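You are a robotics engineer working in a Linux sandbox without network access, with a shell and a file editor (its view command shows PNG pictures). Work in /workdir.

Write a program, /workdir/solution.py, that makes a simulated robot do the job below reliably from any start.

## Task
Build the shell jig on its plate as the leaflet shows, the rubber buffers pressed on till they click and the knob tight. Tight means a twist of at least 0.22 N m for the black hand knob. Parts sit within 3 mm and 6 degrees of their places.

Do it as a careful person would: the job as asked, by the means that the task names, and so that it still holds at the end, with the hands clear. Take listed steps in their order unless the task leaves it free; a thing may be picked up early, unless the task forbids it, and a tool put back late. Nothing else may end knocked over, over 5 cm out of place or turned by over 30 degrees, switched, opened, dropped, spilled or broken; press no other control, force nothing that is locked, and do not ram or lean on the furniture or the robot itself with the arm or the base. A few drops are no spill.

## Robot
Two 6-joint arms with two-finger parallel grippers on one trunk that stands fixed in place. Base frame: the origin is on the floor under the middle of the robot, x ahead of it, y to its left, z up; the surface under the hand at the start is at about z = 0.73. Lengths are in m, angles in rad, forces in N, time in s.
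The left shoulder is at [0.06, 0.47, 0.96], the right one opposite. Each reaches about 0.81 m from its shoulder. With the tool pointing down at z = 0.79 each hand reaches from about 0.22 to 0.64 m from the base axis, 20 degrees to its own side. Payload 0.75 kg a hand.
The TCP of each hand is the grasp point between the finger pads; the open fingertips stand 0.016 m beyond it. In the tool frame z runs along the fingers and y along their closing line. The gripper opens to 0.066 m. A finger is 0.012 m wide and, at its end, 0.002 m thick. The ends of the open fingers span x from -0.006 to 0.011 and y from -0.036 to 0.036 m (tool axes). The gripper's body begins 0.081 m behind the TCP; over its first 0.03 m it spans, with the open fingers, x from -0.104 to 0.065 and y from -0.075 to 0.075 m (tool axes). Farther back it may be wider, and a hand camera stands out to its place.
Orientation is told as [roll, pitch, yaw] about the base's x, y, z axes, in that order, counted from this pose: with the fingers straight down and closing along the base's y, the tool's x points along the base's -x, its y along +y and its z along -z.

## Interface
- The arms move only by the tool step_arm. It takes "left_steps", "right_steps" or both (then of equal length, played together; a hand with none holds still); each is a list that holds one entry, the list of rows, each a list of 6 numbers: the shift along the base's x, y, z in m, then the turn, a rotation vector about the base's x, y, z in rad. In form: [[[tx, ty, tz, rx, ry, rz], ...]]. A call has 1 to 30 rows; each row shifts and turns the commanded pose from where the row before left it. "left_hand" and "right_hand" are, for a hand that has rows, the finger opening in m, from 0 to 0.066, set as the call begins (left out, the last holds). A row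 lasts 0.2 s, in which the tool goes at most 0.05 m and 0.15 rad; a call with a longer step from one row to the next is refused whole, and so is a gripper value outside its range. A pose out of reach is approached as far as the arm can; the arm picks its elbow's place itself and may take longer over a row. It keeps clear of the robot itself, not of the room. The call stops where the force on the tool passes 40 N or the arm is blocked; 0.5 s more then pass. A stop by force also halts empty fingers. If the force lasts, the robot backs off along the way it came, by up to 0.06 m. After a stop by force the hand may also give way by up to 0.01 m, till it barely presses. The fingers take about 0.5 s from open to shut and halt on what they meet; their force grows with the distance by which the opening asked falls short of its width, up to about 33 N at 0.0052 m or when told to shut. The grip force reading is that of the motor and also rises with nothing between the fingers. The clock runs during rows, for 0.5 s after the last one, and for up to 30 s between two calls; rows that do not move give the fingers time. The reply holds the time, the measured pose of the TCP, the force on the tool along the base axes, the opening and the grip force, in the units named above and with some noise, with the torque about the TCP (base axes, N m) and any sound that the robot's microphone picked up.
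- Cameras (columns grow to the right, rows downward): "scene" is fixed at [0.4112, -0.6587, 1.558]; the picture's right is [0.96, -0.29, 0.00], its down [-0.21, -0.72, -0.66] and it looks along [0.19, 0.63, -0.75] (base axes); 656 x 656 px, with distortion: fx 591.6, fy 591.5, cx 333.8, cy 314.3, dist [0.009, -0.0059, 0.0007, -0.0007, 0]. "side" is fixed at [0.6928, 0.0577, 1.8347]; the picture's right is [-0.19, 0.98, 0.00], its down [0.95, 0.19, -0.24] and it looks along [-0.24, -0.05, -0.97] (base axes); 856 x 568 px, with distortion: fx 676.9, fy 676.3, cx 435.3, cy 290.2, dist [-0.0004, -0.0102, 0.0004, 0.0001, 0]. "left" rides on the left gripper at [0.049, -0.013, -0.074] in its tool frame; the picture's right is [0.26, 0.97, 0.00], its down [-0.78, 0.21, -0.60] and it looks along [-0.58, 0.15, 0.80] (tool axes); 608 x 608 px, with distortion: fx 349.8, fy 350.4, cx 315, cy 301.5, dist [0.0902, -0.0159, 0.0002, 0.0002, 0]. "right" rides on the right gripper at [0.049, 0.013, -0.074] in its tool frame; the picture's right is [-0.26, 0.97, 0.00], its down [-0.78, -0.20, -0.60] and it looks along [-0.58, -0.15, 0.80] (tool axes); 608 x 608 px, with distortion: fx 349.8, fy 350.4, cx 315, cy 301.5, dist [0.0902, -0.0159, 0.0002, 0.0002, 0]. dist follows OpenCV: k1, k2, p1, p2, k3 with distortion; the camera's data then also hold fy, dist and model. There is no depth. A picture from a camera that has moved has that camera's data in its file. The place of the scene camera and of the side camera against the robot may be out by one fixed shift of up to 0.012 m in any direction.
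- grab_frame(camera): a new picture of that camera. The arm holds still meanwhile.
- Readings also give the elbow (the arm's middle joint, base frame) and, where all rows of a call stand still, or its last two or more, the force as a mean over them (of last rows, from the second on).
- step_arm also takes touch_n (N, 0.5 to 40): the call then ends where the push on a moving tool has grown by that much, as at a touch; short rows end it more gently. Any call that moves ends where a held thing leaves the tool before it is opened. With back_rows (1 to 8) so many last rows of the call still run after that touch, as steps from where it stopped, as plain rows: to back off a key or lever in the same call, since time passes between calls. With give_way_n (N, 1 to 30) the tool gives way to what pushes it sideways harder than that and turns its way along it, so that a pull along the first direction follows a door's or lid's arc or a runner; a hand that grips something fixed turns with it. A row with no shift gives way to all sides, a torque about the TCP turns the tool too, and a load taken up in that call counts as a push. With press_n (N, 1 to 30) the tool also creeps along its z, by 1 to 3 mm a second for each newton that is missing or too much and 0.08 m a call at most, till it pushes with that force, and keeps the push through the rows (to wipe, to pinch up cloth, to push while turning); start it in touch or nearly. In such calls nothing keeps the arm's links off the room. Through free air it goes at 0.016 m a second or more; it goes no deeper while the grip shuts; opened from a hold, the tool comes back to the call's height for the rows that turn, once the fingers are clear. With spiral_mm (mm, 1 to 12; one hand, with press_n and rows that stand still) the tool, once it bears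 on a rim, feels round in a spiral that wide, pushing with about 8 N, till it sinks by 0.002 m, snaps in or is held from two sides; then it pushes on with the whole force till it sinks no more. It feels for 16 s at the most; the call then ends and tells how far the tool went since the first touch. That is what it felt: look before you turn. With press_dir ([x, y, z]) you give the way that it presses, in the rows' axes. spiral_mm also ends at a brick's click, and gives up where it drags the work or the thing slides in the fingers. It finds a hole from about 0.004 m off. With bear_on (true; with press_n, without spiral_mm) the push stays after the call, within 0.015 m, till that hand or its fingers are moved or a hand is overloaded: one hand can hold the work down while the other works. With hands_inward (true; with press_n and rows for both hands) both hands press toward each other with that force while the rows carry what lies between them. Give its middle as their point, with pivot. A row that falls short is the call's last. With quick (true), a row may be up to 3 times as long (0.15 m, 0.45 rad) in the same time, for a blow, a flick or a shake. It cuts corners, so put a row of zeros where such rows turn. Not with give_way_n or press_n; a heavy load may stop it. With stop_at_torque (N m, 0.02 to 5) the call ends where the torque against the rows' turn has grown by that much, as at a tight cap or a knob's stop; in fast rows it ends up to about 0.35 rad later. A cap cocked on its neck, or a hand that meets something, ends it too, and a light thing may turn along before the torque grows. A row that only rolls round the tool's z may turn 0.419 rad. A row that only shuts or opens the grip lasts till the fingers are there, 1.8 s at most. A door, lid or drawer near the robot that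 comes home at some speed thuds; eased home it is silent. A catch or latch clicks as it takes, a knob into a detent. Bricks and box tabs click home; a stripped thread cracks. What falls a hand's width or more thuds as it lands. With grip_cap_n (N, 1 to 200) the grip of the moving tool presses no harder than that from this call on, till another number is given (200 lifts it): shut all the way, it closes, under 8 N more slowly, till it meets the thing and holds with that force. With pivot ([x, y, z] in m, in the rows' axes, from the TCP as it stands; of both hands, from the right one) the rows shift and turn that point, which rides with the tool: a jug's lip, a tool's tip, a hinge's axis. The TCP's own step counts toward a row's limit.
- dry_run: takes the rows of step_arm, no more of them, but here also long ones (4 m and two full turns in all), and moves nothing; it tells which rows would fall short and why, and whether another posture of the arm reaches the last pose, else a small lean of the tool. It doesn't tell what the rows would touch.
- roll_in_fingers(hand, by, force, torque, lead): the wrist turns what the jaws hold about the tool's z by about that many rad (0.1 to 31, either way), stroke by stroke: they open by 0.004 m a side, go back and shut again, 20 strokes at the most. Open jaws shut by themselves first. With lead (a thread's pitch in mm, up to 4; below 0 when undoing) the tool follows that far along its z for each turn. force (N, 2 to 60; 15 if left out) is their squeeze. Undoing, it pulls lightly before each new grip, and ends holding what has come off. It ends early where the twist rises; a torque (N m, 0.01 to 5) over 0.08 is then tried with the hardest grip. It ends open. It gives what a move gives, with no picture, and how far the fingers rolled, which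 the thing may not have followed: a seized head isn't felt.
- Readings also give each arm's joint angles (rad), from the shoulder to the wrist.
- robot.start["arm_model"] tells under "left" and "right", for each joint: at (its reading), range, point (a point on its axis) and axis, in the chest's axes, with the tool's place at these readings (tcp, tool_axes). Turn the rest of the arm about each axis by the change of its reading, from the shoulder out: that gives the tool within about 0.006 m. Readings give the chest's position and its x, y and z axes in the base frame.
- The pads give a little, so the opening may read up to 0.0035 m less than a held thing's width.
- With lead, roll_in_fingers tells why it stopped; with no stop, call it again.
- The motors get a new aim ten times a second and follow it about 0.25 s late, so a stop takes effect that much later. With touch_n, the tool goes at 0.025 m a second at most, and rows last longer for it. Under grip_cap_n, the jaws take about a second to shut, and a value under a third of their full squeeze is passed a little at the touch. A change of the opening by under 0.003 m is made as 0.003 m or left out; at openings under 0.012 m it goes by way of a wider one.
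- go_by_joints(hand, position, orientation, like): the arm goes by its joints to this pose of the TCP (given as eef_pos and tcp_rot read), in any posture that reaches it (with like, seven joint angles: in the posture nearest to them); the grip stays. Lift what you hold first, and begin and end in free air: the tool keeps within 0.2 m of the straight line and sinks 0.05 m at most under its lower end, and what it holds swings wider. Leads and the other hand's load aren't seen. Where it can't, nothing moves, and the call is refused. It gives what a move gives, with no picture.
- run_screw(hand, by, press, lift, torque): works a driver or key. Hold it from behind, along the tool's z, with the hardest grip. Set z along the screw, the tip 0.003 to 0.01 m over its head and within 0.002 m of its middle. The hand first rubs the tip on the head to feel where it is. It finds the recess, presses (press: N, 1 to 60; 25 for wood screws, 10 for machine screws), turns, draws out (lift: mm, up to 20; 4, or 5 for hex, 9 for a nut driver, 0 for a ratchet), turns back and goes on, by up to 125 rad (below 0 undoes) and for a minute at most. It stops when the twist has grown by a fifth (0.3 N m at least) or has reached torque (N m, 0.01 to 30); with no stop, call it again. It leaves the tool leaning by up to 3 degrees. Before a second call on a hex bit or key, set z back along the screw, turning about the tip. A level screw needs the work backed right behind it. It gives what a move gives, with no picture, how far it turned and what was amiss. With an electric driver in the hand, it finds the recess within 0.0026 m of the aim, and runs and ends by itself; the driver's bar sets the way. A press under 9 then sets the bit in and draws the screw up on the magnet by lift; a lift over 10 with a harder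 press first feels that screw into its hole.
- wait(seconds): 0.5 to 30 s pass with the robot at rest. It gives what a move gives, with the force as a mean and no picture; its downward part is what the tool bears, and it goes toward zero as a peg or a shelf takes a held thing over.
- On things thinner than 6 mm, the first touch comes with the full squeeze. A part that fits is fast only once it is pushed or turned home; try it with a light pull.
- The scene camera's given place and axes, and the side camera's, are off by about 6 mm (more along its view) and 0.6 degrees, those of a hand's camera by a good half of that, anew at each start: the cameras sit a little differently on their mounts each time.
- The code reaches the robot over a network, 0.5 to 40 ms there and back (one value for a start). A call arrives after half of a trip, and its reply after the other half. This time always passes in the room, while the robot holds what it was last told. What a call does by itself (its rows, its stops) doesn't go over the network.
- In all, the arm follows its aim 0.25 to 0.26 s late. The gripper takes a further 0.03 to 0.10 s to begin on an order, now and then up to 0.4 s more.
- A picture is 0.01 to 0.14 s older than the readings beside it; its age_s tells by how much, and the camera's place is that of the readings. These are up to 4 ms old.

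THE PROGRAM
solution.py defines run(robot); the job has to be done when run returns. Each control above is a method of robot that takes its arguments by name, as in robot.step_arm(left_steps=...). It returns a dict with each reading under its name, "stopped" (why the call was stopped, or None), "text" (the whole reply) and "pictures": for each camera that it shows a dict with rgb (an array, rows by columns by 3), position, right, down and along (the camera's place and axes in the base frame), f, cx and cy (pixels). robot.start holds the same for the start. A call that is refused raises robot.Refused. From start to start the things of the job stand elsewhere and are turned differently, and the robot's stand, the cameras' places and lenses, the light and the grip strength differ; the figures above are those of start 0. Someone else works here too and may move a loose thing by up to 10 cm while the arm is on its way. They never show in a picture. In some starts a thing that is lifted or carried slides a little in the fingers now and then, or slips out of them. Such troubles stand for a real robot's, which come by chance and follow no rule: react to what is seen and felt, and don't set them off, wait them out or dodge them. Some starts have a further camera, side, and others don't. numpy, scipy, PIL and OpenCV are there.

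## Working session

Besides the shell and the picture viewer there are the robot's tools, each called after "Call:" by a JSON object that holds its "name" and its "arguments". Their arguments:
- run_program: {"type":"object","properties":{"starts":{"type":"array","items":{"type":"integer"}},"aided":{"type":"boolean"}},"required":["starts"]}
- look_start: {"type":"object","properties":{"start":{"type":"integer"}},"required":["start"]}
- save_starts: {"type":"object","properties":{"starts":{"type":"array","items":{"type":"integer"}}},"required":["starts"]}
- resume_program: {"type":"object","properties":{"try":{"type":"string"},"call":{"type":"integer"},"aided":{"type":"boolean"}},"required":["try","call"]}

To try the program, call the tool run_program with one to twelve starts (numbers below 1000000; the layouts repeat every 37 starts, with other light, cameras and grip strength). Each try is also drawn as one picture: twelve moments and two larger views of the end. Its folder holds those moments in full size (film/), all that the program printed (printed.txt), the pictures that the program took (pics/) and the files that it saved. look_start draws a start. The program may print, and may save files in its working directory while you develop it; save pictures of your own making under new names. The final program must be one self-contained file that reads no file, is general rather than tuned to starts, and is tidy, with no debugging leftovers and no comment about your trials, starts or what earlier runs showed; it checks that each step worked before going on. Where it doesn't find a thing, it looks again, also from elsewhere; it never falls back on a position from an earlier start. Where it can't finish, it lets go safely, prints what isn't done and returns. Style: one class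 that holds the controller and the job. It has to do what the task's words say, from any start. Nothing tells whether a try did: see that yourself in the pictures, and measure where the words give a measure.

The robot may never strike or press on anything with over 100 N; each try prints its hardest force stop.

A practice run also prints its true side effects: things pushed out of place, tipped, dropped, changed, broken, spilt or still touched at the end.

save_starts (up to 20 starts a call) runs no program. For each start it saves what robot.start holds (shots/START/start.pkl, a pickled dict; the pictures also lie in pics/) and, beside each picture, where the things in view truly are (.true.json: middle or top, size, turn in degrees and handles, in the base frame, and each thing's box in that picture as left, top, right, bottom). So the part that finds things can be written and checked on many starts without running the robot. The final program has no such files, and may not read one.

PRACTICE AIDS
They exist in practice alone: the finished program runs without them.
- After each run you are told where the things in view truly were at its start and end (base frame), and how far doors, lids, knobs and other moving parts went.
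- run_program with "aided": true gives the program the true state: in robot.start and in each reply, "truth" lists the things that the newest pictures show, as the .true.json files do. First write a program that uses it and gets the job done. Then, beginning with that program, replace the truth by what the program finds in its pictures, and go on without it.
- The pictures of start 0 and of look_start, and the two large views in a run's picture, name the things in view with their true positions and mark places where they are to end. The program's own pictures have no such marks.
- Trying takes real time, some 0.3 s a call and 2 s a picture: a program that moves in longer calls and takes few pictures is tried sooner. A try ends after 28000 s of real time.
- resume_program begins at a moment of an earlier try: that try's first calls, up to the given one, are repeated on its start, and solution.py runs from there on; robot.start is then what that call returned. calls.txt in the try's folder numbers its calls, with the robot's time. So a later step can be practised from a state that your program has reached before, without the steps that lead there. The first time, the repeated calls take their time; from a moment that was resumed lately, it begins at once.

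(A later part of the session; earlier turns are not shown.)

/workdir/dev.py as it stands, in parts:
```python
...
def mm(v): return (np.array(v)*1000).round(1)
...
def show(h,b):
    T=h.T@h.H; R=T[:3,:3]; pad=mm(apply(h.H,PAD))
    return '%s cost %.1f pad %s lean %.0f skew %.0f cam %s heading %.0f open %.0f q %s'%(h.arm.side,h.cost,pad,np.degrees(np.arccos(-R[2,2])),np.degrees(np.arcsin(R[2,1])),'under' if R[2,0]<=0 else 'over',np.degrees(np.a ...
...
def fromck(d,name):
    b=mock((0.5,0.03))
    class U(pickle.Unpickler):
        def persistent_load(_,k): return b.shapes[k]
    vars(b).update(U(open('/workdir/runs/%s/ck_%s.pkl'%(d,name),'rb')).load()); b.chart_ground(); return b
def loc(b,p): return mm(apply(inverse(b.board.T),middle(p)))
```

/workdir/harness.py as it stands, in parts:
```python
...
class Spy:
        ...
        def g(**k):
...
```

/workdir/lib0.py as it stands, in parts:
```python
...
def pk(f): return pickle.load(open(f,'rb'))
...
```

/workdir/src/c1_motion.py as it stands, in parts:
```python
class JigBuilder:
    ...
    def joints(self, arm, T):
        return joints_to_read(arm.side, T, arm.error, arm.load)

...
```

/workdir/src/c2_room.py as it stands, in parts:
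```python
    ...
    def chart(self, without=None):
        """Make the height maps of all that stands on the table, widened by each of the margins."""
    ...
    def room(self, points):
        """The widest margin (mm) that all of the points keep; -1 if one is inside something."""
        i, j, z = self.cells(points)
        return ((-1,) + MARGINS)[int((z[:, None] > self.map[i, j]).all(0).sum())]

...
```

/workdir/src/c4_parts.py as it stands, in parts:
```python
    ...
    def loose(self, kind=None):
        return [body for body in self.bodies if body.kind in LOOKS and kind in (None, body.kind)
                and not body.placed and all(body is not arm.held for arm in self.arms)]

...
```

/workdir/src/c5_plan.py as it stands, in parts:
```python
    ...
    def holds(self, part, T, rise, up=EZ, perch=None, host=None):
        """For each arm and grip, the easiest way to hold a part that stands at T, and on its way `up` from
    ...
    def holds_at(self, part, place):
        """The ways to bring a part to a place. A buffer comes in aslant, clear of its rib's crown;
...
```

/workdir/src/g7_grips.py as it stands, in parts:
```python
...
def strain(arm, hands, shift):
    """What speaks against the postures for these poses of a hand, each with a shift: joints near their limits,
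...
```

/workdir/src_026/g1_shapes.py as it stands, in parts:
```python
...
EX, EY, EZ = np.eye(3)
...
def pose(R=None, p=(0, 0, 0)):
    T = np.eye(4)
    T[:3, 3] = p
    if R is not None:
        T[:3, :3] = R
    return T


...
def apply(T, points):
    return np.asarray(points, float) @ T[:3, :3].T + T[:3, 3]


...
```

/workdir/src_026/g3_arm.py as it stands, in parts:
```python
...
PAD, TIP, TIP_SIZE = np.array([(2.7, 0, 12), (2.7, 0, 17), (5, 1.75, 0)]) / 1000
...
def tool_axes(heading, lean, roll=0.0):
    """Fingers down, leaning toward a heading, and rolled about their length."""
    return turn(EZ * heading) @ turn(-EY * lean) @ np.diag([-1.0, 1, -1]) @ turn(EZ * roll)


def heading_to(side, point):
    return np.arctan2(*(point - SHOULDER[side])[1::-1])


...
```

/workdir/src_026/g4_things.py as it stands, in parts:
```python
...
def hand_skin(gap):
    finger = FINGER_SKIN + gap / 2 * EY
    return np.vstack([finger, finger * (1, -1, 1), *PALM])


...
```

Call:
{"name": "run_program", "arguments": {"starts": [149,157,170,164,175,182,150,168], "aided": true}}

```text
start 149: the program ran to its end; ended at 8 s after 3 calls; force stops 0; side effects: none; picture: runs/028_start149/film.png
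truly, at the start (base frame, m): long rib middle [0.46, 0.418, 0.812], turned 0.0 degrees; long rib middle [0.46, 0.375, 0.812], turned 0.0 degrees; low cross rib middle [0.46, 0.332, 0.8], turned 0.0 degrees; tall cross rib middle [0.46, 0.289, 0.809], turned 0.0 degrees; low cross rib middle [0.46, 0.246, 0.8], turned 0.0 degrees; stop post middle [0.595, -0.02, 0.762], turned -17.0 degrees; heel pin middle [0.593, -0.168, 0.761], turned 39.0 degrees; brass sleeve middle [0.405, -0.352, 0.751], turned 179.0 degrees; clamp strap middle [0.312, -0.298, 0.748], turned 57.0 degrees; rubber buffer middle [0.465, -0.243, 0.75], turned -171.0 degrees; rubber buffer middle [0.56, -0.362, 0.75], turned 34.0 degrees; rubber buffer middle [0.544, -0.27, 0.75], turned 17.0 degrees; rubber buffer middle [0.375, -0.312, 0.75], turned 160.0 degrees; rubber buffer middle [0.314, -0.145, 0.75], turned -145.0 degrees; rubber buffer middle [0.356, -0.415, 0.738], turned 158.0 degrees; black hand knob middle [0.452, -0.389, 0.743], turned 39.0 degrees
truly, at the end (base frame, m): long rib middle [0.46, 0.418, 0.812], turned 0.0 degrees; long rib middle [0.46, 0.375, 0.812], turned 0.0 degrees; low cross rib middle [0.46, 0.332, 0.8], turned 0.0 degrees; tall cross rib middle [0.46, 0.289, 0.809], turned 0.0 degrees; low cross rib middle [0.46, 0.246, 0.8], turned 0.0 degrees; stop post middle [0.595, -0.02, 0.762], turned -17.0 degrees; heel pin middle [0.593, -0.168, 0.761], turned 39.0 degrees; brass sleeve middle [0.405, -0.352, 0.751], turned 179.0 degrees; clamp strap middle [0.312, -0.298, 0.748], turned 57.0 degrees; rubber buffer middle [0.465, -0.243, 0.75], turned -171.0 degrees; rubber buffer middle [0.56, -0.362, 0.75], turned 34.0 degrees; rubber buffer middle [0.544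, -0.27, 0.75], turned 17.0 degrees; rubber buffer middle [0.375, -0.312, 0.75], turned 160.0 degrees; rubber buffer middle [0.314, -0.145, 0.75], turned -145.0 degrees; rubber buffer middle [0.356, -0.415, 0.738], turned 158.0 degrees; black hand knob middle [0.452, -0.389, 0.743], turned 39.0 degrees
Gave up: the plate is not to be seen
Not done: long rib, long rib, tall rib, low rib, low rib, buffer, buffer, buffer, buffer, buffer, buffer, post, sleeve, pin, strap, knob
real 21 s, of it robot 8 s, calls 3, pictures 1, sim 8 s MB 261

start 157: the program ran to its end; ended at 8 s after 3 calls; force stops 1, the hardest at 40 N; side effects: none; picture: runs/028_start157/film.png
truly, at the start (base frame, m): long rib middle [0.51, 0.418, 0.812], turned 0.0 degrees; long rib middle [0.51, 0.375, 0.812], turned 0.0 degrees; low cross rib middle [0.51, 0.332, 0.8], turned 0.0 degrees; tall cross rib middle [0.51, 0.289, 0.809], turned 0.0 degrees; low cross rib middle [0.51, 0.246, 0.8], turned 0.0 degrees; stop post middle [0.643, -0.413, 0.74], turned 0.0 degrees; heel pin middle [0.363, -0.349, 0.761], turned -97.0 degrees; brass sleeve middle [0.383, -0.19, 0.751], turned 105.0 degrees; clamp strap middle [0.357, -0.08, 0.748], turned -103.0 degrees; rubber buffer middle [0.565, -0.225, 0.75], turned -90.0 degrees; rubber buffer middle [0.312, -0.265, 0.738], turned -72.0 degrees; rubber buffer middle [0.482, -0.214, 0.75], turned 32.0 degrees; rubber buffer middle [0.314, -0.01, 0.738], turned -82.0 degrees; rubber buffer middle [0.548, -0.291, 0.75], turned 59.0 degrees; rubber buffer middle [0.563, -0.339, 0.75], turned -151.0 degrees; black hand knob middle [0.438, -0.28, 0.754], turned -54.0 degrees
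truly, at the end (base frame, m): long rib middle [0.51, 0.418, 0.812], turned 0.0 degrees; long rib middle [0.51, 0.375, 0.812], turned 0.0 degrees; low cross rib middle [0.51, 0.332, 0.8], turned 0.0 degrees; tall cross rib middle [0.51, 0.289, 0.809], turned 0.0 degrees; low cross rib middle [0.51, 0.246, 0.8], turned 0.0 degrees; stop post middle [0.643, -0.413, 0.74], turned 0.0 degrees; heel pin middle [0.363, -0.349, 0.761], turned -97.0 degrees; brass sleeve middle [0.383, -0.19, 0.751], turned 105.0 degrees; clamp strap middle [0.357, -0.08, 0.748], turned -103.0 degrees; rubber buffer middle [0.565, -0.225, 0.75], turned -90.0 degrees; rubber buffer middle [0.312, -0.265, 0.738], turned -72.0 degrees; rubber buffer middle [0.482, -0.214, 0.75], turned 32.0 degrees; rubber buffer middle [0.314, -0.01, 0.738], turned -82.0 degrees; rubber buffer middle [0.548, -0.291, 0.75], turned 59.0 degrees; rubber buffer middle [0.563, -0.339, 0.75], turned -151.0 degrees; black hand knob middle [0.438, -0.28, 0.754], turned -54.0 degrees
Gave up: the plate is not to be seen
Not done: long rib, long rib, tall rib, low rib, low rib, buffer, buffer, buffer, buffer, buffer, buffer, post, sleeve, pin, strap, knob
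real 18 s, of it robot 8 s, calls 3, pictures 1, sim 8 s MB 262

start 170: the program ran to its end; ended at 1696 s after 648 calls; force stops 0; side effects: none; picture: runs/028_start170/film.png
truly, at the start (base frame, m): long rib middle [0.41, 0.468, 0.812], turned 0.0 degrees; long rib middle [0.41, 0.425, 0.812], turned 0.0 degrees; low cross rib middle [0.41, 0.382, 0.8], turned 0.0 degrees; tall cross rib middle [0.41, 0.339, 0.809], turned 0.0 degrees; low cross rib middle [0.41, 0.296, 0.8], turned 0.0 degrees; stop post middle [0.433, -0.37, 0.74], turned 179.0 degrees; heel pin middle [0.326, -0.236, 0.761], turned -20.0 degrees; brass sleeve middle [0.428, -0.219, 0.751], turned -117.0 degrees; clamp strap middle [0.258, -0.174, 0.748], turned 98.0 degrees; rubber buffer middle [0.288, 0.081, 0.75], turned -136.0 degrees; rubber buffer middle [0.351, -0.156, 0.75], turned -28.0 degrees; rubber buffer middle [0.369, -0.35, 0.738], turned -170.0 degrees; rubber buffer middle [0.361, -0.22, 0.75], turned -126.0 degrees; rubber buffer middle [0.254, -0.023, 0.75], turned 20.0 degrees; rubber buffer middle [0.393, -0.161, 0.75], turned -120.0 degrees; black hand knob middle [0.284, -0.3, 0.754], turned -156.0 degrees
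truly, at the end (base frame, m): long rib middle [0.396, 0.08, 0.817], turned -90.0 degrees; long rib middle [0.444, 0.08, 0.817], turned 90.0 degrees; low cross rib middle [0.42, 0.142, 0.815], turned 180.0 degrees; tall cross rib middle [0.42, 0.079, 0.824], turned 0.0 degrees; low cross rib middle [0.42, 0.018, 0.815], turned 180.0 degrees; stop post middle [0.42, 0.228, 0.767], turned -15.0 degrees; heel pin middle [0.419, -0.107, 0.766], turned 14.0 degrees; brass sleeve middle [0.42, -0.078, 0.766], turned -115.0 degrees; clamp strap middle [0.419, -0.082, 0.781], turned -90.0 degrees; rubber buffer middle [0.476, 0.079, 0.861], turned -101.0 degrees; rubber buffer middle [0.364, 0.018, 0.838], turned -52.0 degrees; rubber buffer middle [0.364, 0.142, 0.838], turned 105.0 degrees; rubber buffer middle [0.364, 0.08, 0.861], turned -14.0 degrees; rubber buffer middle [0.476, 0.018, 0.838], turned 96.0 degrees; rubber buffer middle [0.476, 0.142, 0.838], turned -21.0 degrees; black hand knob middle [0.419, -0.078, 0.799], turned -35.0 degrees
Trouble: the buffer is not to be seen in the hand
The jig is built and its knob is tight.
real 2631 s, of it robot 2135 s, calls 648, pictures 93, sim 1696 s MB 348

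start 164: the program ran to its end; ended at 2023 s after 824 calls; force stops 0; side effects: none; picture: runs/028_start164/film.png
truly, at the start (base frame, m): long rib middle [0.51, 0.418, 0.812], turned 0.0 degrees; long rib middle [0.51, 0.375, 0.812], turned 0.0 degrees; low cross rib middle [0.51, 0.332, 0.8], turned 0.0 degrees; tall cross rib middle [0.51, 0.289, 0.809], turned 0.0 degrees; low cross rib middle [0.51, 0.246, 0.8], turned 0.0 degrees; stop post middle [0.407, -0.199, 0.762], turned 61.0 degrees; heel pin middle [0.597, -0.368, 0.761], turned 39.0 degrees; brass sleeve middle [0.321, -0.025, 0.738], turned 88.0 degrees; clamp strap middle [0.38, -0.273, 0.748], turned -90.0 degrees; rubber buffer middle [0.311, -0.193, 0.738], turned 24.0 degrees; rubber buffer middle [0.456, -0.421, 0.74], turned -8.0 degrees; rubber buffer middle [0.568, -0.265, 0.75], turned 3.0 degrees; rubber buffer middle [0.644, -0.077, 0.75], turned -168.0 degrees; rubber buffer middle [0.55, -0.234, 0.75], turned 60.0 degrees; rubber buffer middle [0.38, -0.142, 0.75], turned -85.0 degrees; black hand knob middle [0.514, -0.34, 0.754], turned -169.0 degrees
truly, at the end (base frame, m): long rib middle [0.496, 0.03, 0.817], turned -90.0 degrees; long rib middle [0.544, 0.031, 0.817], turned 90.0 degrees; low cross rib middle [0.521, 0.093, 0.815], turned 0.0 degrees; tall cross rib middle [0.52, 0.03, 0.824], turned 0.0 degrees; low cross rib middle [0.521, -0.032, 0.815], turned 0.0 degrees; stop post middle [0.52, 0.179, 0.767], turned 150.0 degrees; heel pin middle [0.52, -0.156, 0.766], turned 86.0 degrees; brass sleeve middle [0.52, -0.128, 0.766], turned 101.0 degrees; clamp strap middle [0.52, -0.131, 0.781], turned -91.0 degrees; rubber buffer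 middle [0.576, 0.03, 0.861], turned -92.0 degrees; rubber buffer middle [0.577, -0.032, 0.838], turned -142.0 degrees; rubber buffer middle [0.577, 0.093, 0.838], turned -128.0 degrees; rubber buffer middle [0.465, 0.092, 0.838], turned -20.0 degrees; black hand knob middle [0.52, -0.128, 0.799], turned -93.0 degrees
Trouble: there is no way to get at the buffer
Trouble: the buffer does not go in
Trouble: the knob does not go home
The jig is built and its knob is tight.
real 3255 s, of it robot 2691 s, calls 824, pictures 130, sim 2023 s MB 352

start 175: the program ran to its end; ended at 1421 s after 523 calls; force stops 0; side effects: none; picture: runs/028_start175/film.png
truly, at the start (base frame, m): long rib middle [0.51, 0.518, 0.812], turned 0.0 degrees; long rib middle [0.51, 0.475, 0.812], turned 0.0 degrees; low cross rib middle [0.51, 0.432, 0.8], turned 0.0 degrees; tall cross rib middle [0.51, 0.389, 0.809], turned 0.0 degrees; low cross rib middle [0.51, 0.346, 0.8], turned 0.0 degrees; stop post middle [0.344, -0.226, 0.762], turned -23.0 degrees; heel pin middle [0.633, -0.282, 0.749], turned -134.0 degrees; brass sleeve middle [0.65, -0.077, 0.751], turned -102.0 degrees; clamp strap middle [0.456, -0.123, 0.748], turned -55.0 degrees; rubber buffer middle [0.588, -0.303, 0.738], turned -67.0 degrees; rubber buffer middle [0.343, -0.059, 0.75], turned -42.0 degrees; rubber buffer middle [0.387, -0.027, 0.75], turned 117.0 degrees; rubber buffer middle [0.584, -0.137, 0.75], turned 12.0 degrees; rubber buffer middle [0.546, -0.134, 0.75], turned -6.0 degrees; rubber buffer middle [0.367, -0.274, 0.75], turned -25.0 degrees; black hand knob middle [0.362, 0.044, 0.754], turned -47.0 degrees
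truly, at the end (base frame, m): long rib middle [0.497, 0.13, 0.817], turned -90.0 degrees; long rib middle [0.545, 0.13, 0.817], turned -90.0 degrees; low cross rib middle [0.521, 0.192, 0.815], turned 0.0 degrees; tall cross rib middle [0.52, 0.13, 0.824], turned 0.0 degrees; low cross rib middle [0.521, 0.068, 0.815], turned 0.0 degrees; stop post middle [0.52, 0.278, 0.767], turned 29.0 degrees; heel pin middle [0.633, -0.282, 0.749], turned -134.0 degrees; brass sleeve middle [0.65, -0.077, 0.751], turned -102.0 degrees; clamp strap middle [0.456, -0.123, 0.748], turned -55.0 degrees; rubber buffer middle [0.577, 0.192, 0.838], turned -56.0 degrees; rubber buffer middle [0.576, 0.13, 0.861], turned 16.0 degrees; rubber buffer middle [0.577, 0.068, 0.838], turned 120.0 degrees; rubber buffer middle [0.464, 0.13, 0.861], turned 26.0 degrees; rubber buffer middle [0.465, 0.068, 0.838], turned 25.0 degrees; rubber buffer middle [0.465, 0.192, 0.838], turned -107.0 degrees; black hand knob middle [0.362, 0.044, 0.754], turned -47.0 degrees
Trouble: the buffer is no longer where it was
Trouble: there is no way to get at the sleeve
Trouble: there is no way to get at the sleeve
Trouble: there is no way to get at the sleeve
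Trouble: there is no way to get at the sleeve
Trouble: there is no way to get at the sleeve
Gave up: there is no way to get at the sleeve
Not done: sleeve, pin, strap, knob
real 2142 s, of it robot 1655 s, calls 523, pictures 88, sim 1421 s MB 355

start 182: the program ran to its end; ended at 1985 s after 764 calls; force stops 0; side effects: none; picture: runs/028_start182/film.png
truly, at the start (base frame, m): long rib middle [0.41, 0.518, 0.812], turned 0.0 degrees; long rib middle [0.41, 0.475, 0.812], turned 0.0 degrees; low cross rib middle [0.41, 0.432, 0.8], turned 0.0 degrees; tall cross rib middle [0.41, 0.389, 0.809], turned 0.0 degrees; low cross rib middle [0.41, 0.346, 0.8], turned 0.0 degrees; stop post middle [0.337, -0.212, 0.762], turned 103.0 degrees; heel pin middle [0.569, 0.082, 0.749], turned -126.0 degrees; brass sleeve middle [0.289, 0.025, 0.751], turned -148.0 degrees; clamp strap middle [0.28, -0.134, 0.748], turned 91.0 degrees; rubber buffer middle [0.261, -0.019, 0.75], turned 138.0 degrees; rubber buffer middle [0.483, -0.294, 0.74], turned 16.0 degrees; rubber buffer middle [0.478, -0.11, 0.75], turned -10.0 degrees; rubber buffer middle [0.447, -0.223, 0.75], turned -72.0 degrees; rubber buffer middle [0.381, -0.143, 0.75], turned -179.0 degrees; rubber buffer middle [0.415, -0.321, 0.74], turned -149.0 degrees; black hand knob middle [0.286, -0.255, 0.754], turned 118.0 degrees
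truly, at the end (base frame, m): long rib middle [0.396, 0.129, 0.817], turned -90.0 degrees; long rib middle [0.444, 0.129, 0.817], turned 90.0 degrees; low cross rib middle [0.42, 0.191, 0.815], turned -180.0 degrees; tall cross rib middle [0.42, 0.13, 0.824], turned 0.0 degrees; low cross rib middle [0.42, 0.068, 0.815], turned -180.0 degrees; stop post middle [0.42, 0.278, 0.767], turned 128.0 degrees; heel pin middle [0.42, -0.056, 0.766], turned 1.0 degrees; brass sleeve middle [0.419, -0.028, 0.766], turned -167.0 degrees; clamp strap middle [0.42, -0.031, 0.781], turned -90.0 degrees; rubber buffer middle [0.364, 0.191, 0.838], turned -120.0 degrees; rubber buffer middle [0.364, 0.129, 0.861], turned -170.0 degrees; rubber buffer middle [0.476, 0.068, 0.838], turned 11.0 degrees; rubber buffer middle [0.476, 0.191, 0.838], turned -36.0 degrees; rubber buffer middle [0.476, 0.13, 0.861], turned -163.0 degrees; rubber buffer middle [0.364, 0.067, 0.838], turned 150.0 degrees; black hand knob middle [0.42, -0.028, 0.799], turned -139.0 degrees
Trouble: the knob does not go home
The jig is built and its knob is tight.
real 3057 s, of it robot 2573 s, calls 764, pictures 109, sim 1986 s MB 364

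start 150: the program ran to its end; ended at 7 s after 3 calls; force stops 0; side effects: none; picture: runs/028_start150/film.png
truly, at the start (base frame, m): long rib middle [0.51, 0.468, 0.812], turned 0.0 degrees; long rib middle [0.51, 0.425, 0.812], turned 0.0 degrees; low cross rib middle [0.51, 0.382, 0.8], turned 0.0 degrees; tall cross rib middle [0.51, 0.339, 0.809], turned 0.0 degrees; low cross rib middle [0.51, 0.296, 0.8], turned 0.0 degrees; stop post middle [0.642, -0.335, 0.75], turned -169.0 degrees; heel pin middle [0.398, -0.13, 0.761], turned 144.0 degrees; brass sleeve middle [0.382, -0.003, 0.751], turned -132.0 degrees; clamp strap middle [0.375, -0.288, 0.748], turned 98.0 degrees; rubber buffer middle [0.452, -0.168, 0.75], turned -112.0 degrees; rubber buffer middle [0.654, 0.081, 0.75], turned -112.0 degrees; rubber buffer middle [0.524, -0.211, 0.75], turned 12.0 degrees; rubber buffer middle [0.347, -0.057, 0.75], turned 13.0 degrees; rubber buffer middle [0.383, -0.096, 0.75], turned -91.0 degrees; rubber buffer middle [0.582, -0.228, 0.75], turned 45.0 degrees; black hand knob middle [0.531, -0.299, 0.754], turned 18.0 degrees
truly, at the end (base frame, m): long rib middle [0.51, 0.468, 0.812], turned 0.0 degrees; long rib middle [0.51, 0.425, 0.812], turned 0.0 degrees; low cross rib middle [0.51, 0.382, 0.8], turned 0.0 degrees; tall cross rib middle [0.51, 0.339, 0.809], turned 0.0 degrees; low cross rib middle [0.51, 0.296, 0.8], turned 0.0 degrees; stop post middle [0.642, -0.335, 0.75], turned -169.0 degrees; heel pin middle [0.398, -0.13, 0.761], turned 144.0 degrees; brass sleeve middle [0.382, -0.003, 0.751], turned -132.0 degrees; clamp strap middle [0.375, -0.288, 0.748], turned 98.0 degrees; rubber buffer middle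 [0.452, -0.168, 0.75], turned -112.0 degrees; rubber buffer middle [0.654, 0.081, 0.75], turned -112.0 degrees; rubber buffer middle [0.524, -0.211, 0.75], turned 12.0 degrees; rubber buffer middle [0.347, -0.057, 0.75], turned 13.0 degrees; rubber buffer middle [0.383, -0.096, 0.75], turned -91.0 degrees; rubber buffer middle [0.582, -0.228, 0.75], turned 45.0 degrees; black hand knob middle [0.531, -0.299, 0.754], turned 18.0 degrees
Gave up: the plate is not to be seen
Not done: long rib, long rib, tall rib, low rib, low rib, buffer, buffer, buffer, buffer, buffer, buffer, post, sleeve, pin, strap, knob
real 18 s, of it robot 8 s, calls 3, pictures 1, sim 7 s MB 261

start 168: the program ran to its end; ended at 1843 s after 715 calls; force stops 0; side effects: none; picture: runs/028_start168/film.png
truly, at the start (base frame, m): long rib middle [0.41, 0.418, 0.812], turned 0.0 degrees; long rib middle [0.41, 0.375, 0.812], turned 0.0 degrees; low cross rib middle [0.41, 0.332, 0.8], turned 0.0 degrees; tall cross rib middle [0.41, 0.289, 0.809], turned 0.0 degrees; low cross rib middle [0.41, 0.246, 0.8], turned 0.0 degrees; stop post middle [0.483, -0.36, 0.762], turned 102.0 degrees; heel pin middle [0.497, -0.24, 0.761], turned 116.0 degrees; brass sleeve middle [0.488, -0.276, 0.751], turned -53.0 degrees; clamp strap middle [0.28, -0.273, 0.748], turned -90.0 degrees; rubber buffer middle [0.548, 0.061, 0.75], turned 127.0 degrees; rubber buffer middle [0.427, -0.276, 0.75], turned 26.0 degrees; rubber buffer middle [0.312, -0.361, 0.75], turned 175.0 degrees; rubber buffer middle [0.494, -0.314, 0.75], turned -77.0 degrees; rubber buffer middle [0.28, -0.21, 0.75], turned 17.0 degrees; rubber buffer middle [0.36, -0.368, 0.75], turned -67.0 degrees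; black hand knob middle [0.282, -0.022, 0.754], turned -62.0 degrees
truly, at the end (base frame, m): long rib middle [0.396, 0.03, 0.817], turned -90.0 degrees; long rib middle [0.444, 0.029, 0.817], turned 90.0 degrees; low cross rib middle [0.42, 0.091, 0.815], turned 180.0 degrees; tall cross rib middle [0.42, 0.029, 0.824], turned 179.0 degrees; low cross rib middle [0.42, -0.032, 0.815], turned 180.0 degrees; stop post middle [0.42, 0.177, 0.767], turned -167.0 degrees; heel pin middle [0.419, -0.156, 0.766], turned 176.0 degrees; brass sleeve middle [0.419, -0.128, 0.766], turned -30.0 degrees; clamp strap middle [0.42, -0.131, 0.781], turned -91.0 degrees; rubber buffer middle [0.476, -0.033, 0.838], turned 175.0 degrees; rubber buffer middle [0.476, 0.091, 0.838], turned -100.0 degrees; rubber buffer middle [0.364, -0.032, 0.838], turned -20.0 degrees; rubber buffer middle [0.364, 0.092, 0.838], turned 19.0 degrees; rubber buffer middle [0.476, 0.029, 0.861], turned 165.0 degrees; rubber buffer middle [0.364, 0.03, 0.861], turned 66.0 degrees; black hand knob middle [0.42, -0.128, 0.799], turned -105.0 degrees
Trouble: the buffer is no longer where it was
Trouble: the knob does not go home
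The jig is built and its knob is tight.
real 2970 s, of it robot 2453 s, calls 715, pictures 106, sim 1843 s MB 364
```

```bash
cd /workdir && cat runs/028_start157/calls.txt | cut -c1-300; python - <<'EOF'
import cv2,numpy as np,pickle
ims=[cv2.resize(cv2.imread('runs/028_start%d/im000.jpg'%s),(440,400)) for s in (149,157,150,170,164,175)]
cv2.imwrite('v/a.png',np.vstack([np.hstack(ims[:3]),np.hstack(ims[3:])]))
from dev import *
D=pk('runs/028_start157/dev.pkl')
for n,k,x in D['log'][:2]: print(n,k,x['text'][-700:])
EOF
```

```text
1 5.6 s go_by_joints
2 7.8 s go_by_joints
3 7.8 s grab_frame
go_by_joints {'hand': 'left', 'position': [0.28511177558816925, 0.5787413835278076, 1.04], 'orientation': [0.0, 0.0, 0.45000000000000007], 'like': [-0.4500000000000001, -0.35729543409981057, 0.0, 2.002037393977733, 2.7831632028799055e-17, 1.4968506937118706, -0.0]} .2
left_joint angles: [-0.374, -0.312, 0.0, 1.967, 0.003, 1.508, 0.04]
left_elbow: [0.0271, 0.4571, 1.264]
right_eef_pos: [0.3202, -0.1486, 1.0564]
right_tcp_rot: [-0.009, 0.011, 0.005]
right_contact_force: [0.9, 1.1, -0.2]
right_moment: [-0.01, -0.11, -0.03]
right_finger_gap: 0.0659
right_gripper_force: 0.0
right_joint angles: [0.89, 0.194, 0.0, 1.332, 0.002, 1.628, 0.883]
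right_elbow: [0.133, -0.38, 1.2431]
chest position: [0.0001, 0.0, 0.96]
chest axes: [[1.0, 0.0, 0.0], [0.0, 1.0, 0.0], [0.0, 0.0, 1.0]]
stops so far: 1, the hardest at 40 N
stopped (left hand): the force on the tool passed its limit at 40 N (the readings are from after the stop); the commanded pose is now the measured one
go_by_joints {'hand': 'right', 'position': [0.28511177558816925, -0.5787413835278076, 1.04], 'orientation': [0.0, 0.0, -0.45000000000000007], 'like': [-0.4500000000000001, -0.35729543409981057, 0.0, 2.002037393977733, 2.7831632028799055e-17, 1.4968506937118706, 0.0]} : [-0.004, 0.019, 0.415]
left_contact_force: [-5.1, -2.1, -4.9]
left_moment: [0.1, -0.16, 0.05]
left_finger_gap: 0.0659
left_gripper_force: 0.1
left_joint angles: [-0.374, -0.312, 0.0, 1.965, 0.003, 1.508, 0.042]
left_elbow: [0.0271, 0.4571, 1.264]
right_eef_pos: [0.2859, -0.5776, 1.0356]
right_tcp_rot: [0.002, 0.019, -0.452]
right_contact_force: [7.5, -4.0, 3.1]
right_moment: [0.21, 0.21, 0.0]
right_finger_gap: 0.0659
right_gripper_force: 0.1
right_joint angles: [-0.445, -0.342, 0.0, 2.004, 0.002, 1.501, 0.005]
right_elbow: [0.0202, -0.4511, 1.2628]
chest position: [0.0001, 0.0, 0.96]
chest axes: [[1.0, -0.0001, 0.0], [0.0001, 1.0, 0.0], [0.0, 0.0, 1.0]]
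stops so far: 1, the hardest at 40 N
```

View /workdir/v/a.png

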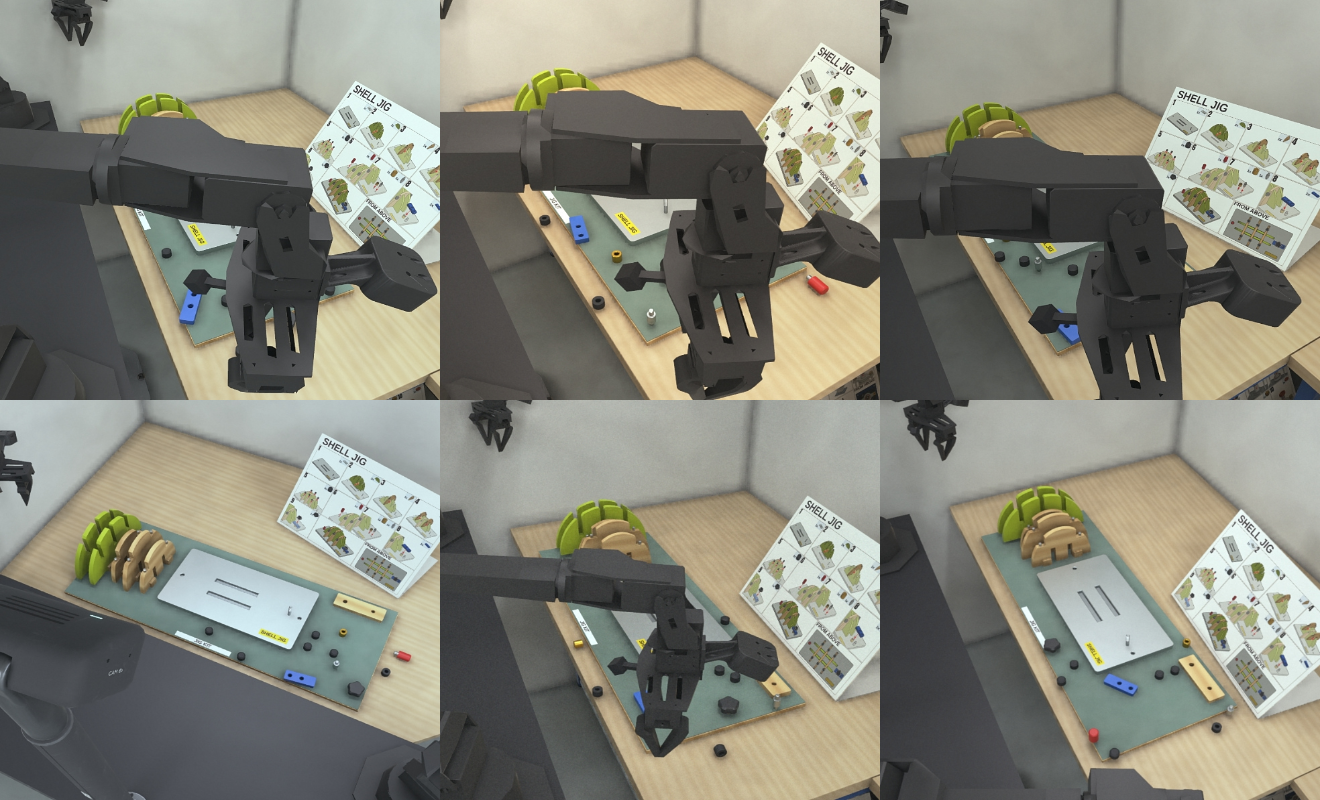

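```bash
cd /workdir && for s in 182 170; do awk '/PLACE 15/{f=1} f' runs/028_start$s/log.txt | grep -v '^  File\|^    [a-z~^]\|look' | cut -c1-200 | tail -42; echo; done
```

```text
[586 2392s]   held 0.47 grip [-2.3 13.0 0.2 -0.4 0.8 1.8] knob [-1.1 -160.0 85.3] tilt 1 TRUE [-2.0 -159.0 86.0] tilt 2
[592 2412s]   arrive 6 to [1.6 -3.1 -0.1 0.2 0.7 0.2]
[593 2414s]   lower to 7.8 True calls 0 off [0.6 1.2 -1.3 0.2 0.2 -0.4]
[594 2418s]     push 3 moved [-3.8 -2.9 1.9 -0.1 0.0 -0.1] F [-8.2, -9.3, 10.1] gap 0.0354
[597 2444s]     push -3 moved [0.7 -0.5 0.1 -0.0 0.1 0.1] F [12.2, 14.7, -13.7] gap 0.0354
[601 2452s]   follow True [-3.8 0.5 -0.5 0.7 0.3 1.0] knob [0.6 -157.2 63.5] tilt 0 TRUE [0.0 -158.0 64.0] tilt 0
[601 2452s]   sits False [0.2 6.8 3.7]
[606 2465s]   arrive 2 to [4.1 5.4 -1.9 0.1 0.1 0.2]
[613 2498s]   wind 6.0 18 False  0.03/35.7 0.03/35.7 0.03/35.7 0.06/35.7 0.04/35.7 -0.00/35.7
[623 2539s]   wind 5.3 18 False  0.10/35.7 0.07/35.7 0.06/35.7 0.04/35.7 -0.00/35.7 0.01/35.7
[633 2581s]   wind 4.5 18 False  0.03/35.7 0.03/35.7 0.06/35.7 0.05/35.7 0.02/35.7 -0.02/35.7
[643 2614s]   wind 3.8 18 False  0.05/35.7 0.06/35.7 0.05/35.7 0.07/35.7 0.07/35.7 0.00/35.7
[653 2663s]   wind 3.0 18 False  0.07/35.7 0.05/35.7 0.06/35.7 0.05/35.7 0.04/35.7 0.02/35.7
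[663 2699s]   wind 2.3 18 False  0.12/35.7 0.06/35.7 0.08/35.7 0.04/35.7 0.03/35.7 0.04/35.7
[673 2747s]   wind 1.5 18 False  0.07/35.7 0.08/35.7 0.04/35.7 0.07/35.7 0.03/35.7 0.07/35.7
[683 2799s]   wind 0.8 18 False  0.02/35.7 0.06/35.7 0.07/35.7 0.06/35.7 0.05/35.7 0.08/35.7
[693 2854s]   wind 0.0 18 False  0.07/35.7 0.03/35.7 0.05/35.7 0.05/35.7 0.08/35.7 0.06/35.7
[699 2873s]   wind 0.0 18 True  0.53/36.1
[705 2888s]   wind 0.0 200 True  0.31/36.3 0.45/36.3
[709 2899s]   follow True [48.9 129.0 -518.8 -1.3 0.6 -0.0] knob [0.9 -158.0 56.5] tilt 8 TRUE [0.0 -158.0 57.0] tilt 0
[709 2899s]   sits False [1.5 -0.0 137.3]
[712 2909s]   arrive 1 to [-3.3 -3.0 4.4 -0.8 -0.1 -1.3]
[714 2921s]   wind -0.0 18 True  0.45/36.1
[720 2934s]   wind -0.0 200 True  0.29/36.1 0.48/36.1
[724 2943s]   follow True [0.2 -1.4 -0.6 -0.1 0.1 -0.1] knob [0.8 -158.0 56.4] tilt 8 TRUE [0.0 -158.0 57.0] tilt 0
[724 2943s]   sits False [1.7 -0.1 136.3]
[729 2955s]   arrive 3 to [-2.9 -1.9 -0.3 -0.4 -0.6 -0.0]
[731 2962s]   wind -0.1 18 True  0.43/35.7
[737 2974s]   wind -0.1 200 True  0.26/36.0 0.44/36.0
[741 2981s]   follow True [0.1 -2.0 -1.0 0.0 0.0 -0.2] knob [0.8 -157.9 56.3] tilt 8 TRUE [0.0 -158.0 57.0] tilt 0
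[741 2981s]   sits False [1.7 -0.2 134.8]
[741 2981s] !!! TROUBLE the knob does not go home ['fill', 'fill']
[743 2983s] recovered
[743 2983s] === PLACE 15 knob
[746 2993s]   follow True [-81.4 -115.7 -24.4 1.5 -0.7 0.0] knob [0.9 -157.7 56.5] tilt 1 TRUE [0.0 -158.0 57.0] tilt 0
[746 2993s]   sits True [0.2 -0.2 11.3]
[750 3008s]   arrive 1 to [-4.4 2.2 1.4 -1.0 -0.5 0.2]
[752 3018s]   wind -0.2 18 True  0.46/35.7
[758 3037s]   wind -0.2 200 True  0.33/36.0 0.47/36.0
[762 3048s]   follow True [0.6 2.5 -0.4 0.1 -0.2 -0.5] knob [1.1 -157.8 56.2] tilt 1 TRUE [0.0 -158.0 57.0] tilt 0
[762 3048s]   sits True [0.2 -0.5 9.2]
[762 3048s] CHECKPOINT p15

[504 2108s] === PLACE 15 knob
[507 2122s] examine True knob [-134.0 -379.3 11.8] tilt 0 rests True TRUE [-136.0 -380.0 12.0] tilt 0
[507 2123s] PLAN 0s knob [-134.0 -379.3 11.8] tilt 0 
     take right cost 1.9 pad [0.0 1.1 16.0] rel 6 lean 6 skew 0 cam over open 49 q [0.62 0.33 2.28 0.05 0.65 0.13] 
     put  right cost 3.3 pad [0.0 1.1 16.0] rel 6 lean 6 skew 0 cam over open 54 q [ 0.85  0.75  1.25 -0.08  1.1  -2.06] at [0.0 -158.3 44.7] tilt 0
[510 2131s]   follow True [-0.0 -0.0 -8.7 0.3 -0.4 -0.4] knob [-133.4 -381.7 11.5] tilt 0 TRUE [-136.0 -380.0 12.0] tilt 0
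[511 2133s]   arrive 1 to [0.9 1.7 1.2 -1.2 -0.0 0.3]
[512 2135s]   arrive 1 to [-2.2 3.5 1.8 0.4 0.5 -1.0]
[514 2140s] picked knob gap 0.0355
[516 2151s]   held 0.57 grip [-0.4 -0.6 1.4 1.2 -1.1 0.1] knob [1.7 -157.7 88.3] tilt 0 TRUE [1.0 -159.0 88.0] tilt 0
[523 2175s]   arrive 7 to [2.9 -2.9 2.9 0.1 -0.2 1.9]
[524 2177s]   lower to 7.8 True calls 0 off [-1.5 0.6 -0.5 -0.2 -0.6 1.4]
[525 2180s]     push 3 moved [-0.1 0.2 3.3 -0.1 -0.1 -1.5] F [3.0, 2.7, 9.0] gap 0.0355
[528 2202s]     push -3 moved [2.2 -2.3 -1.1 -0.3 0.1 0.2] F [-3.2, -2.7, -17.5] gap 0.0355
[532 2209s]   follow True [-1.2 0.8 -0.3 0.0 -0.0 0.5] knob [-0.8 -159.4 63.6] tilt 1 TRUE [0.0 -158.0 64.0] tilt 0
[532 2209s]   sits False [0.2 6.9 10.1]
[537 2225s]   arrive 2 to [-3.3 -1.4 1.3 -1.2 -0.6 -0.7]
[544 2255s]   wind 6.1 18 False  0.01/37.1 0.05/37.1 0.04/37.1 0.03/37.1 0.06/37.1 0.05/37.1
[554 2288s]   wind 5.4 18 False  0.11/37.1 0.06/37.1 0.08/37.1 0.04/37.1 0.11/37.1 0.09/37.1
[564 2324s]   wind 4.6 18 False  0.04/37.1 0.04/37.1 0.02/37.1 0.04/37.1 0.07/37.1 0.08/37.1
[574 2362s]   wind 3.9 18 False  0.03/37.1 0.09/37.1 0.08/37.1 0.07/37.1 0.01/37.1 0.10/37.2
[584 2395s]   wind 3.1 18 False  0.04/37.1 0.05/37.1 0.07/37.1 0.04/37.1 0.09/37.1 0.09/37.1
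[594 2432s]   wind 2.4 18 False  0.11/37.1 0.03/37.1 0.05/37.1 0.01/37.1 0.13/37.1 0.12/37.1
[604 2481s]   wind 1.6 18 False  0.11/37.2 0.08/37.2 0.07/37.2 0.04/37.2 0.07/37.2 0.11/37.2
[614 2522s]   wind 0.9 18 False  0.13/37.2 0.12/37.2 0.08/37.2 0.00/37.2 0.10/37.2 0.09/37.2
[624 2562s]   wind 0.1 18 False  0.09/37.2 0.10/37.2 0.04/37.2 0.09/37.2 0.12/37.2 0.14/37.2
[629 2583s]   wind 0.1 18 True  0.27/37.0
[642 2615s]   wind 0.1 200 True  0.20/36.5 0.20/36.4 0.13/36.1 0.08/36.0 0.17/35.7 0.29/35.6 0.36/35.6 0.42/35.6 0.47/35.6
[646 2623s]   follow True [-5.5 4.6 -398.2 -0.1 -0.1 0.5] knob [-1.1 -159.1 57.2] tilt 0 TRUE [-1.0 -158.0 57.0] tilt 0
[646 2623s]   sits True [0.4 0.5 3.1]
[646 2623s] CHECKPOINT p15
```

```bash
cd /workdir && grep -n -B12 -A6 'TROUBLE' runs/028_start170/log.txt | cut -c1-210; echo; grep -n -B5 -A3 'TROUBLE' runs/028_start175/log.txt | cut -c1-210 | head -24
```

```text
200-[228 1052s] look right im 45 score 0.81 corr [-1.4 1.4 0.9 -1.2 0.1 -0.7]
201-[228 1055s] examine True buffer [-51.1 -429.8 -3.7] tilt 180 rests True TRUE [-51.0 -430.0 -4.0] tilt 180
202-[228 1091s] PLAN 34s buffer [-51.1 -429.8 -3.7] tilt 180 
203-     take right cost 3.3 pad [0.0 0.0 8.5] rel 144 lean 36 skew 0 cam over open 32 q [0.22 0.77 1.66 0.25 1.32 0.22] 
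204-     put  right cost 4.0 pad [0.0 0.0 8.5] rel 144 lean 54 skew -0 cam under open 32 q [ 0.95  0.68  2.05 -1.12  1.08  2.63] at [-46.0 -374.0 10.0] tilt 90
205-[231 1120s] look right im 46 score 0.00 corr [0.0 0.0 0.0 0.0 0.0 0.0]
206-[231 1120s]   follow True [0.3 -0.2 0.6 0.5 -0.3 -0.2] buffer [-50.6 -430.1 -3.9] tilt 180 TRUE [-51.0 -430.0 -4.0] tilt 180
207-[232 1123s]   arrive 1 to [-0.1 3.0 2.1 -0.1 -0.2 1.5]
208-[233 1125s]   arrive 1 to [1.9 2.9 1.5 -0.3 0.2 -0.4]
209-[235 1130s] picked buffer gap 0.0169
210-[239 1156s] look right im 47 score 0.81 corr [-0.9 5.6 0.7 -0.9 -0.6 -0.6]
211-[239 1157s]   held 0.33 grip [0.0 0.0 0.0 0.0 0.0 0.0] buffer [-40.8 -381.6 30.4] tilt 90 TRUE [-43.0 -379.0 31.0] tilt 90
212:[239 1157s] !!! TROUBLE the buffer is not to be seen in the hand ['fill', 'fill', 'bring', 'carry', 'set_down', 'put', 'hover', 'observe', 'observe']
213-[243 1175s] look right im 48 score 0.00 corr [0.0 0.0 0.0 0.0 0.0 0.0]
214-[243 1175s]   held 0.61 grip [0.0 -12.6 0.4 0.7 -0.1 -0.7] buffer [-50.6 -429.8 16.5] tilt 180 TRUE [-51.0 -429.0 18.0] tilt 179
215-[244 1179s]   arrive 1 to [1.4 5.6 1.3 -0.1 -0.0 0.1]
216-[246 1184s]     push 1.0 moved [0.4 1.5 1.1 0.0 -0.1 -0.0] F [0.4, -0.2, 9.6] gap 0.0169
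217-[247 1187s]     push 2 moved [-0.1 3.9 0.7 0.1 -0.0 -0.0] F [-7.4, -2.2, 11.6] gap 0.0169
218-[247 1187s]   lower to -1.0 False calls 3 off [6.0 11.3 9.4 -0.2 -0.3 1.8]

166-     take left cost 3.8 pad [1.4 0.0 14.6] rel 24 lean 24 skew 0 cam under open 32 q [-0.98  0.71  1.58  0.48  0.94 -1.95] 
167-     put  left cost 5.9 pad [1.4 0.0 14.6] rel 24 lean 24 skew 0 cam under open 32 q [-0.67  0.95  0.77  0.07  1.03 -0.31] perch at [56.3 -62.1 92.4] tilt 0
168-[198 950s] look left im 42 score 0.73 corr [-1.3 0.6 -0.3 -0.3 -0.9 0.1]
169-[198 951s]   follow False [0.0 0.0 0.0 0.0 0.0 0.0] buffer [-139.8 -6.7 8.2] tilt 0 TRUE [-153.0 61.0 8.0] tilt 0
170-[198 951s] picked buffer gap 0.0316
171:[198 951s] !!! TROUBLE the buffer is no longer where it was ['fill', 'fill', 'bring', 'carry', 'pick', 'pick']
172-[200 953s] recovered
173-[200 953s] === PLACE 5 buffer
174-[206 969s] look right im 43 score 0.67 corr [1.8 0.1 0.7 -0.1 -0.1 -0.2]
--
415-[498 2079s]   sits True [0.2 0.2 1.4]
416-[498 2079s] CHECKPOINT p11
417-[498 2079s] === PLACE 12 sleeve
418-[503 2091s] look right im 83 score 0.77 corr [-0.1 0.6 -0.2 -0.8 -0.3 -0.2]
419-[503 2093s] examine True sleeve [130.2 -207.3 8.6] tilt 0 rests True TRUE [130.0 -207.0 9.0] tilt 0
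420:[503 2094s] !!! TROUBLE there is no way to get at the sleeve ['fill', 'fill', 'bring', 'carry', 'next_move', 'next_move']
421-[505 2098s] recovered
422-[505 2098s] === PLACE 12 sleeve
423-[507 2101s] look right im 84 score 0.76 corr [-0.1 0.5 -0.2 -0.6 -0.5 -0.3]
424-[507 2103s] examine True sleeve [130.2 -207.2 8.5] tilt 0 rests True TRUE [130.0 -207.0 9.0] tilt 0
425:[507 2106s] !!! TROUBLE there is no way to get at the sleeve ['fill', 'fill', 'bring', 'carry', 'next_move', 'next_move']
426-[509 2109s] recovered
427-[509 2109s] === PLACE 12 sleeve
428-[511 2112s] look right im 85 score 0.76 corr [-0.1 0.3 -0.1 -0.3 -0.2 -0.0]
```

```bash
cd /workdir && cat > t_sl.py <<'EOF'
from dev import *
b=fromck('028_start175','p11')
p=b.loose('sleeve')[0]; print(loc(b,p), mm(p.T[:3,3]))
for q in b.loose(): print(q.kind,loc(b,q))
here=b.holds(p,p.T,0.04)
print(len(here))
for k,h in sorted(here.items(),key=lambda kh:kh[1].cost)[:8]: print(k,show(h,b))
pl=b.places[12]; g=b.holds_at(p,pl); print(len(g))
for k,h in sorted(g.items(),key=lambda kh:kh[1].cost)[:3]: print(k,show(h,b))
for arm in b.arms:
  for lean in range(20,60,6):
    R=tool_axes(heading_to(arm.side,p.T[:3,3]),np.radians(lean)); T=pose(R,p.T[:3,3]+0.012*EZ-R@PAD)
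    b.chart(without=p); print(arm.side,lean,b.joints(arm,T).round(2),strain(arm,[T],0*EZ),strain(arm,[T],0.04*EZ),b.room(apply(T,hand_skin(0.025))))
EOF
python t_sl.py; grep -n -B8 -A3 'TROUBLE' runs/028_start164/log.txt | cut -c1-210 | head -40
```

```text
[ 130.1 -207.3    8.6] [628.4 -78.3 741.6]
sleeve [ 130.1 -207.3    8.6]
pin [ 112.5 -412.5    7. ]
knob [-158.   -86.8   14.7]
strap [ -63.8 -253.2    5.7]
0
112
('right', 4) right cost 2.1 pad [ 0.  0. 10.] lean 27 skew 0 cam under heading 40 open 30 q [ 0.76  0.94  1.08 -0.02  0.67  0.12]
('right', 16) right cost 2.1 pad [ 0.  0. 10.] lean 30 skew 0 cam under heading 30 open 30 q [ 0.79  0.93  1.13 -0.21  0.61  0.47]
('right', 72) right cost 2.4 pad [ 0.  0. 12.] lean 27 skew 0 cam under heading 40 open 30 q [ 0.76  0.94  1.08 -0.02  0.67  0.12]
left 20 [-0.73  1.38  0.2  -0.06  1.22  0.01] [inf] [inf] 8
left 26 [-0.73  1.39  0.2  -0.06  1.1   0.01] [inf] [inf] 8
left 32 [-0.73  1.41  0.2  -0.06  0.98  0.01] [inf] [inf] 8
left 38 [-0.73  1.43  0.2  -0.07  0.86  0.01] [inf] [inf] 8
left 44 [-0.73  1.45  0.2  -0.07  0.73  0.02] [inf] [inf] 5
left 50 [-0.72  1.48  0.2  -0.08  0.6   0.03] [inf] [inf] -1
left 56 [-0.72  1.51  0.2  -0.09  0.47  0.04] [inf] [inf] -1
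right 20 [ 0.57  1.38  0.21  0.04  1.23 -0.02] [inf] [inf] 8
right 26 [ 0.57  1.4   0.21  0.05  1.11 -0.02] [inf] [inf] 5
right 32 [ 0.57  1.34  0.35  0.05  0.91 -0.02] [inf] [inf] 5
right 38 [ 0.57  1.19  0.71  0.06  0.61 -0.03] [inf] [3.79285087] 5
right 44 [ 0.57  1.12  0.89  0.09  0.38 -0.06] [inf] [3.98662236] 3
right 50 [ 0.56  1.09  1.01  0.15  0.19 -0.12] [inf] [inf] 1
right 56 [ 0.56  1.08  1.1   2.12  0.04 -2.08] [inf] [inf] 0
32-      pin [77.1 -398.3 18.8] tilt 0 0.50
33-      buffer [47.8 -296.3 8.4] tilt 0 0.65
34-      buffer [-62.6 -451.7 -2.1] tilt 90 0.70
35-      knob [-6.6 -369.8 11.8] tilt 0 0.59
36-[50 250s] look right im 20 score 0.85 corr [0.5 -0.4 -0.3 -0.1 -0.0 0.0]
37-[52 263s] look right im 21 score 0.83 corr [1.2 -0.7 -1.6 0.3 -0.0 0.3]
38-[55 275s] look right im 22 score 0.86 corr [-0.5 -0.2 0.5 -0.2 -0.0 -0.2]
39-[55 277s] examine True buffer [137.5 -98.9 -3.4] tilt 0 rests True TRUE [124.0 -107.0 8.0] tilt 0
40:[55 285s] !!! TROUBLE there is no way to get at the buffer ['clear_site', 'carry', 'next_move', 'next_move']
41-[57 292s] recovered
42-[59 295s] look right im 23 score 0.83 corr [0.1 -0.4 -0.2 0.2 -0.3 -0.2]
43-[59 299s] examine True buffer [124.3 -106.9 8.2] tilt 0 rests True TRUE [124.0 -107.0 8.0] tilt 0
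--
359-[423 1818s]   peg moved [-0.0 0.4 0.2]
360-[424 1823s]   arrive 1 to [-1.5 -1.5 0.7 0.5 0.1 -0.0]
361-[427 1833s]     push 1.25 moved [0.2 0.1 -1.0 0.0 0.0 0.0] F [5.0, 6.2, 7.8] gap 0.0164
362-[428 1838s]     push 2.5 moved [-1.1 -4.7 1.3 0.1 0.2 -0.1] F [8.8, 10.2, 11.5] gap 0.0164
363-[428 1838s]   lower to 5.0 False calls 3 off [6.8 -11.4 -3.6 0.4 0.8 3.1]
364-[430 1843s] look right im 80 score 0.67 corr [-1.2 -1.0 -0.3 -0.8 -0.2 -0.2]
365-[430 1844s]   held 0.64 grip [0.1 -0.1 -0.0 -0.0 0.0 0.0] buffer [-59.8 -61.2 124.0] tilt 1 TRUE [-60.0 -61.0 124.0] tilt 1
366-[430 1844s]   peg moved [0.2 -0.2 0.0]
367:[431 1846s] !!! TROUBLE the buffer does not go in ['fill', 'fill', 'bring', 'insert', 'put', 'enter']
368-[434 1854s] look right im 81 score 0.59 corr [-0.4 -0.4 -0.0 0.7 -0.7 -0.1]
369-[434 1855s]   held 0.61 grip [-0.3 0.9 0.1 -0.0 -0.0 -0.0] buffer [-136.2 -173.4 29.0] tilt 0 TRUE [-139.0 -173.0 30.0] tilt 0
370-[436 1863s]   arrive 2 to [0.5 -2.8 0.4 -0.0 1.3 0.6]
--
603-[784 3125s]   sits False [1.2 0.2 128.6]
604-[786 3131s] look right im 125 score 0.72 corr [-1.1 0.0 -0.1 0.1 0.2 0.0]
605-[787 3134s]   arrive 1 to [-3.0 2.4 -0.3 -0.2 0.4 0.7]
606-[789 3147s]   wind 0.2 18 True  0.44/35.8
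607-[796 3168s]   wind 0.2 200 True  0.20/36.0 0.41/36.0 0.62/36.0
608-[800 3177s] look right im 126 score 0.71 corr [-0.6 -0.8 -0.6 0.2 0.9 0.1]
609-[800 3178s]   follow True [50.0 2.0 -60.4 0.2 0.7 0.7] knob [-0.7 -157.9 57.4] tilt 10 TRUE [0.0 -158.0 57.0] tilt 0
610-[800 3178s]   sits False [1.9 0.7 177.9]
611:[800 3178s] !!! TROUBLE the knob does not go home ['fill', 'fill']
612-[802 3180s] recovered
613-[802 3180s] === PLACE 15 knob
614-[805 3189s] look right im 127 score 0.69 corr [-0.1 -1.0 -0.6 -1.1 0.5 0.4]
```

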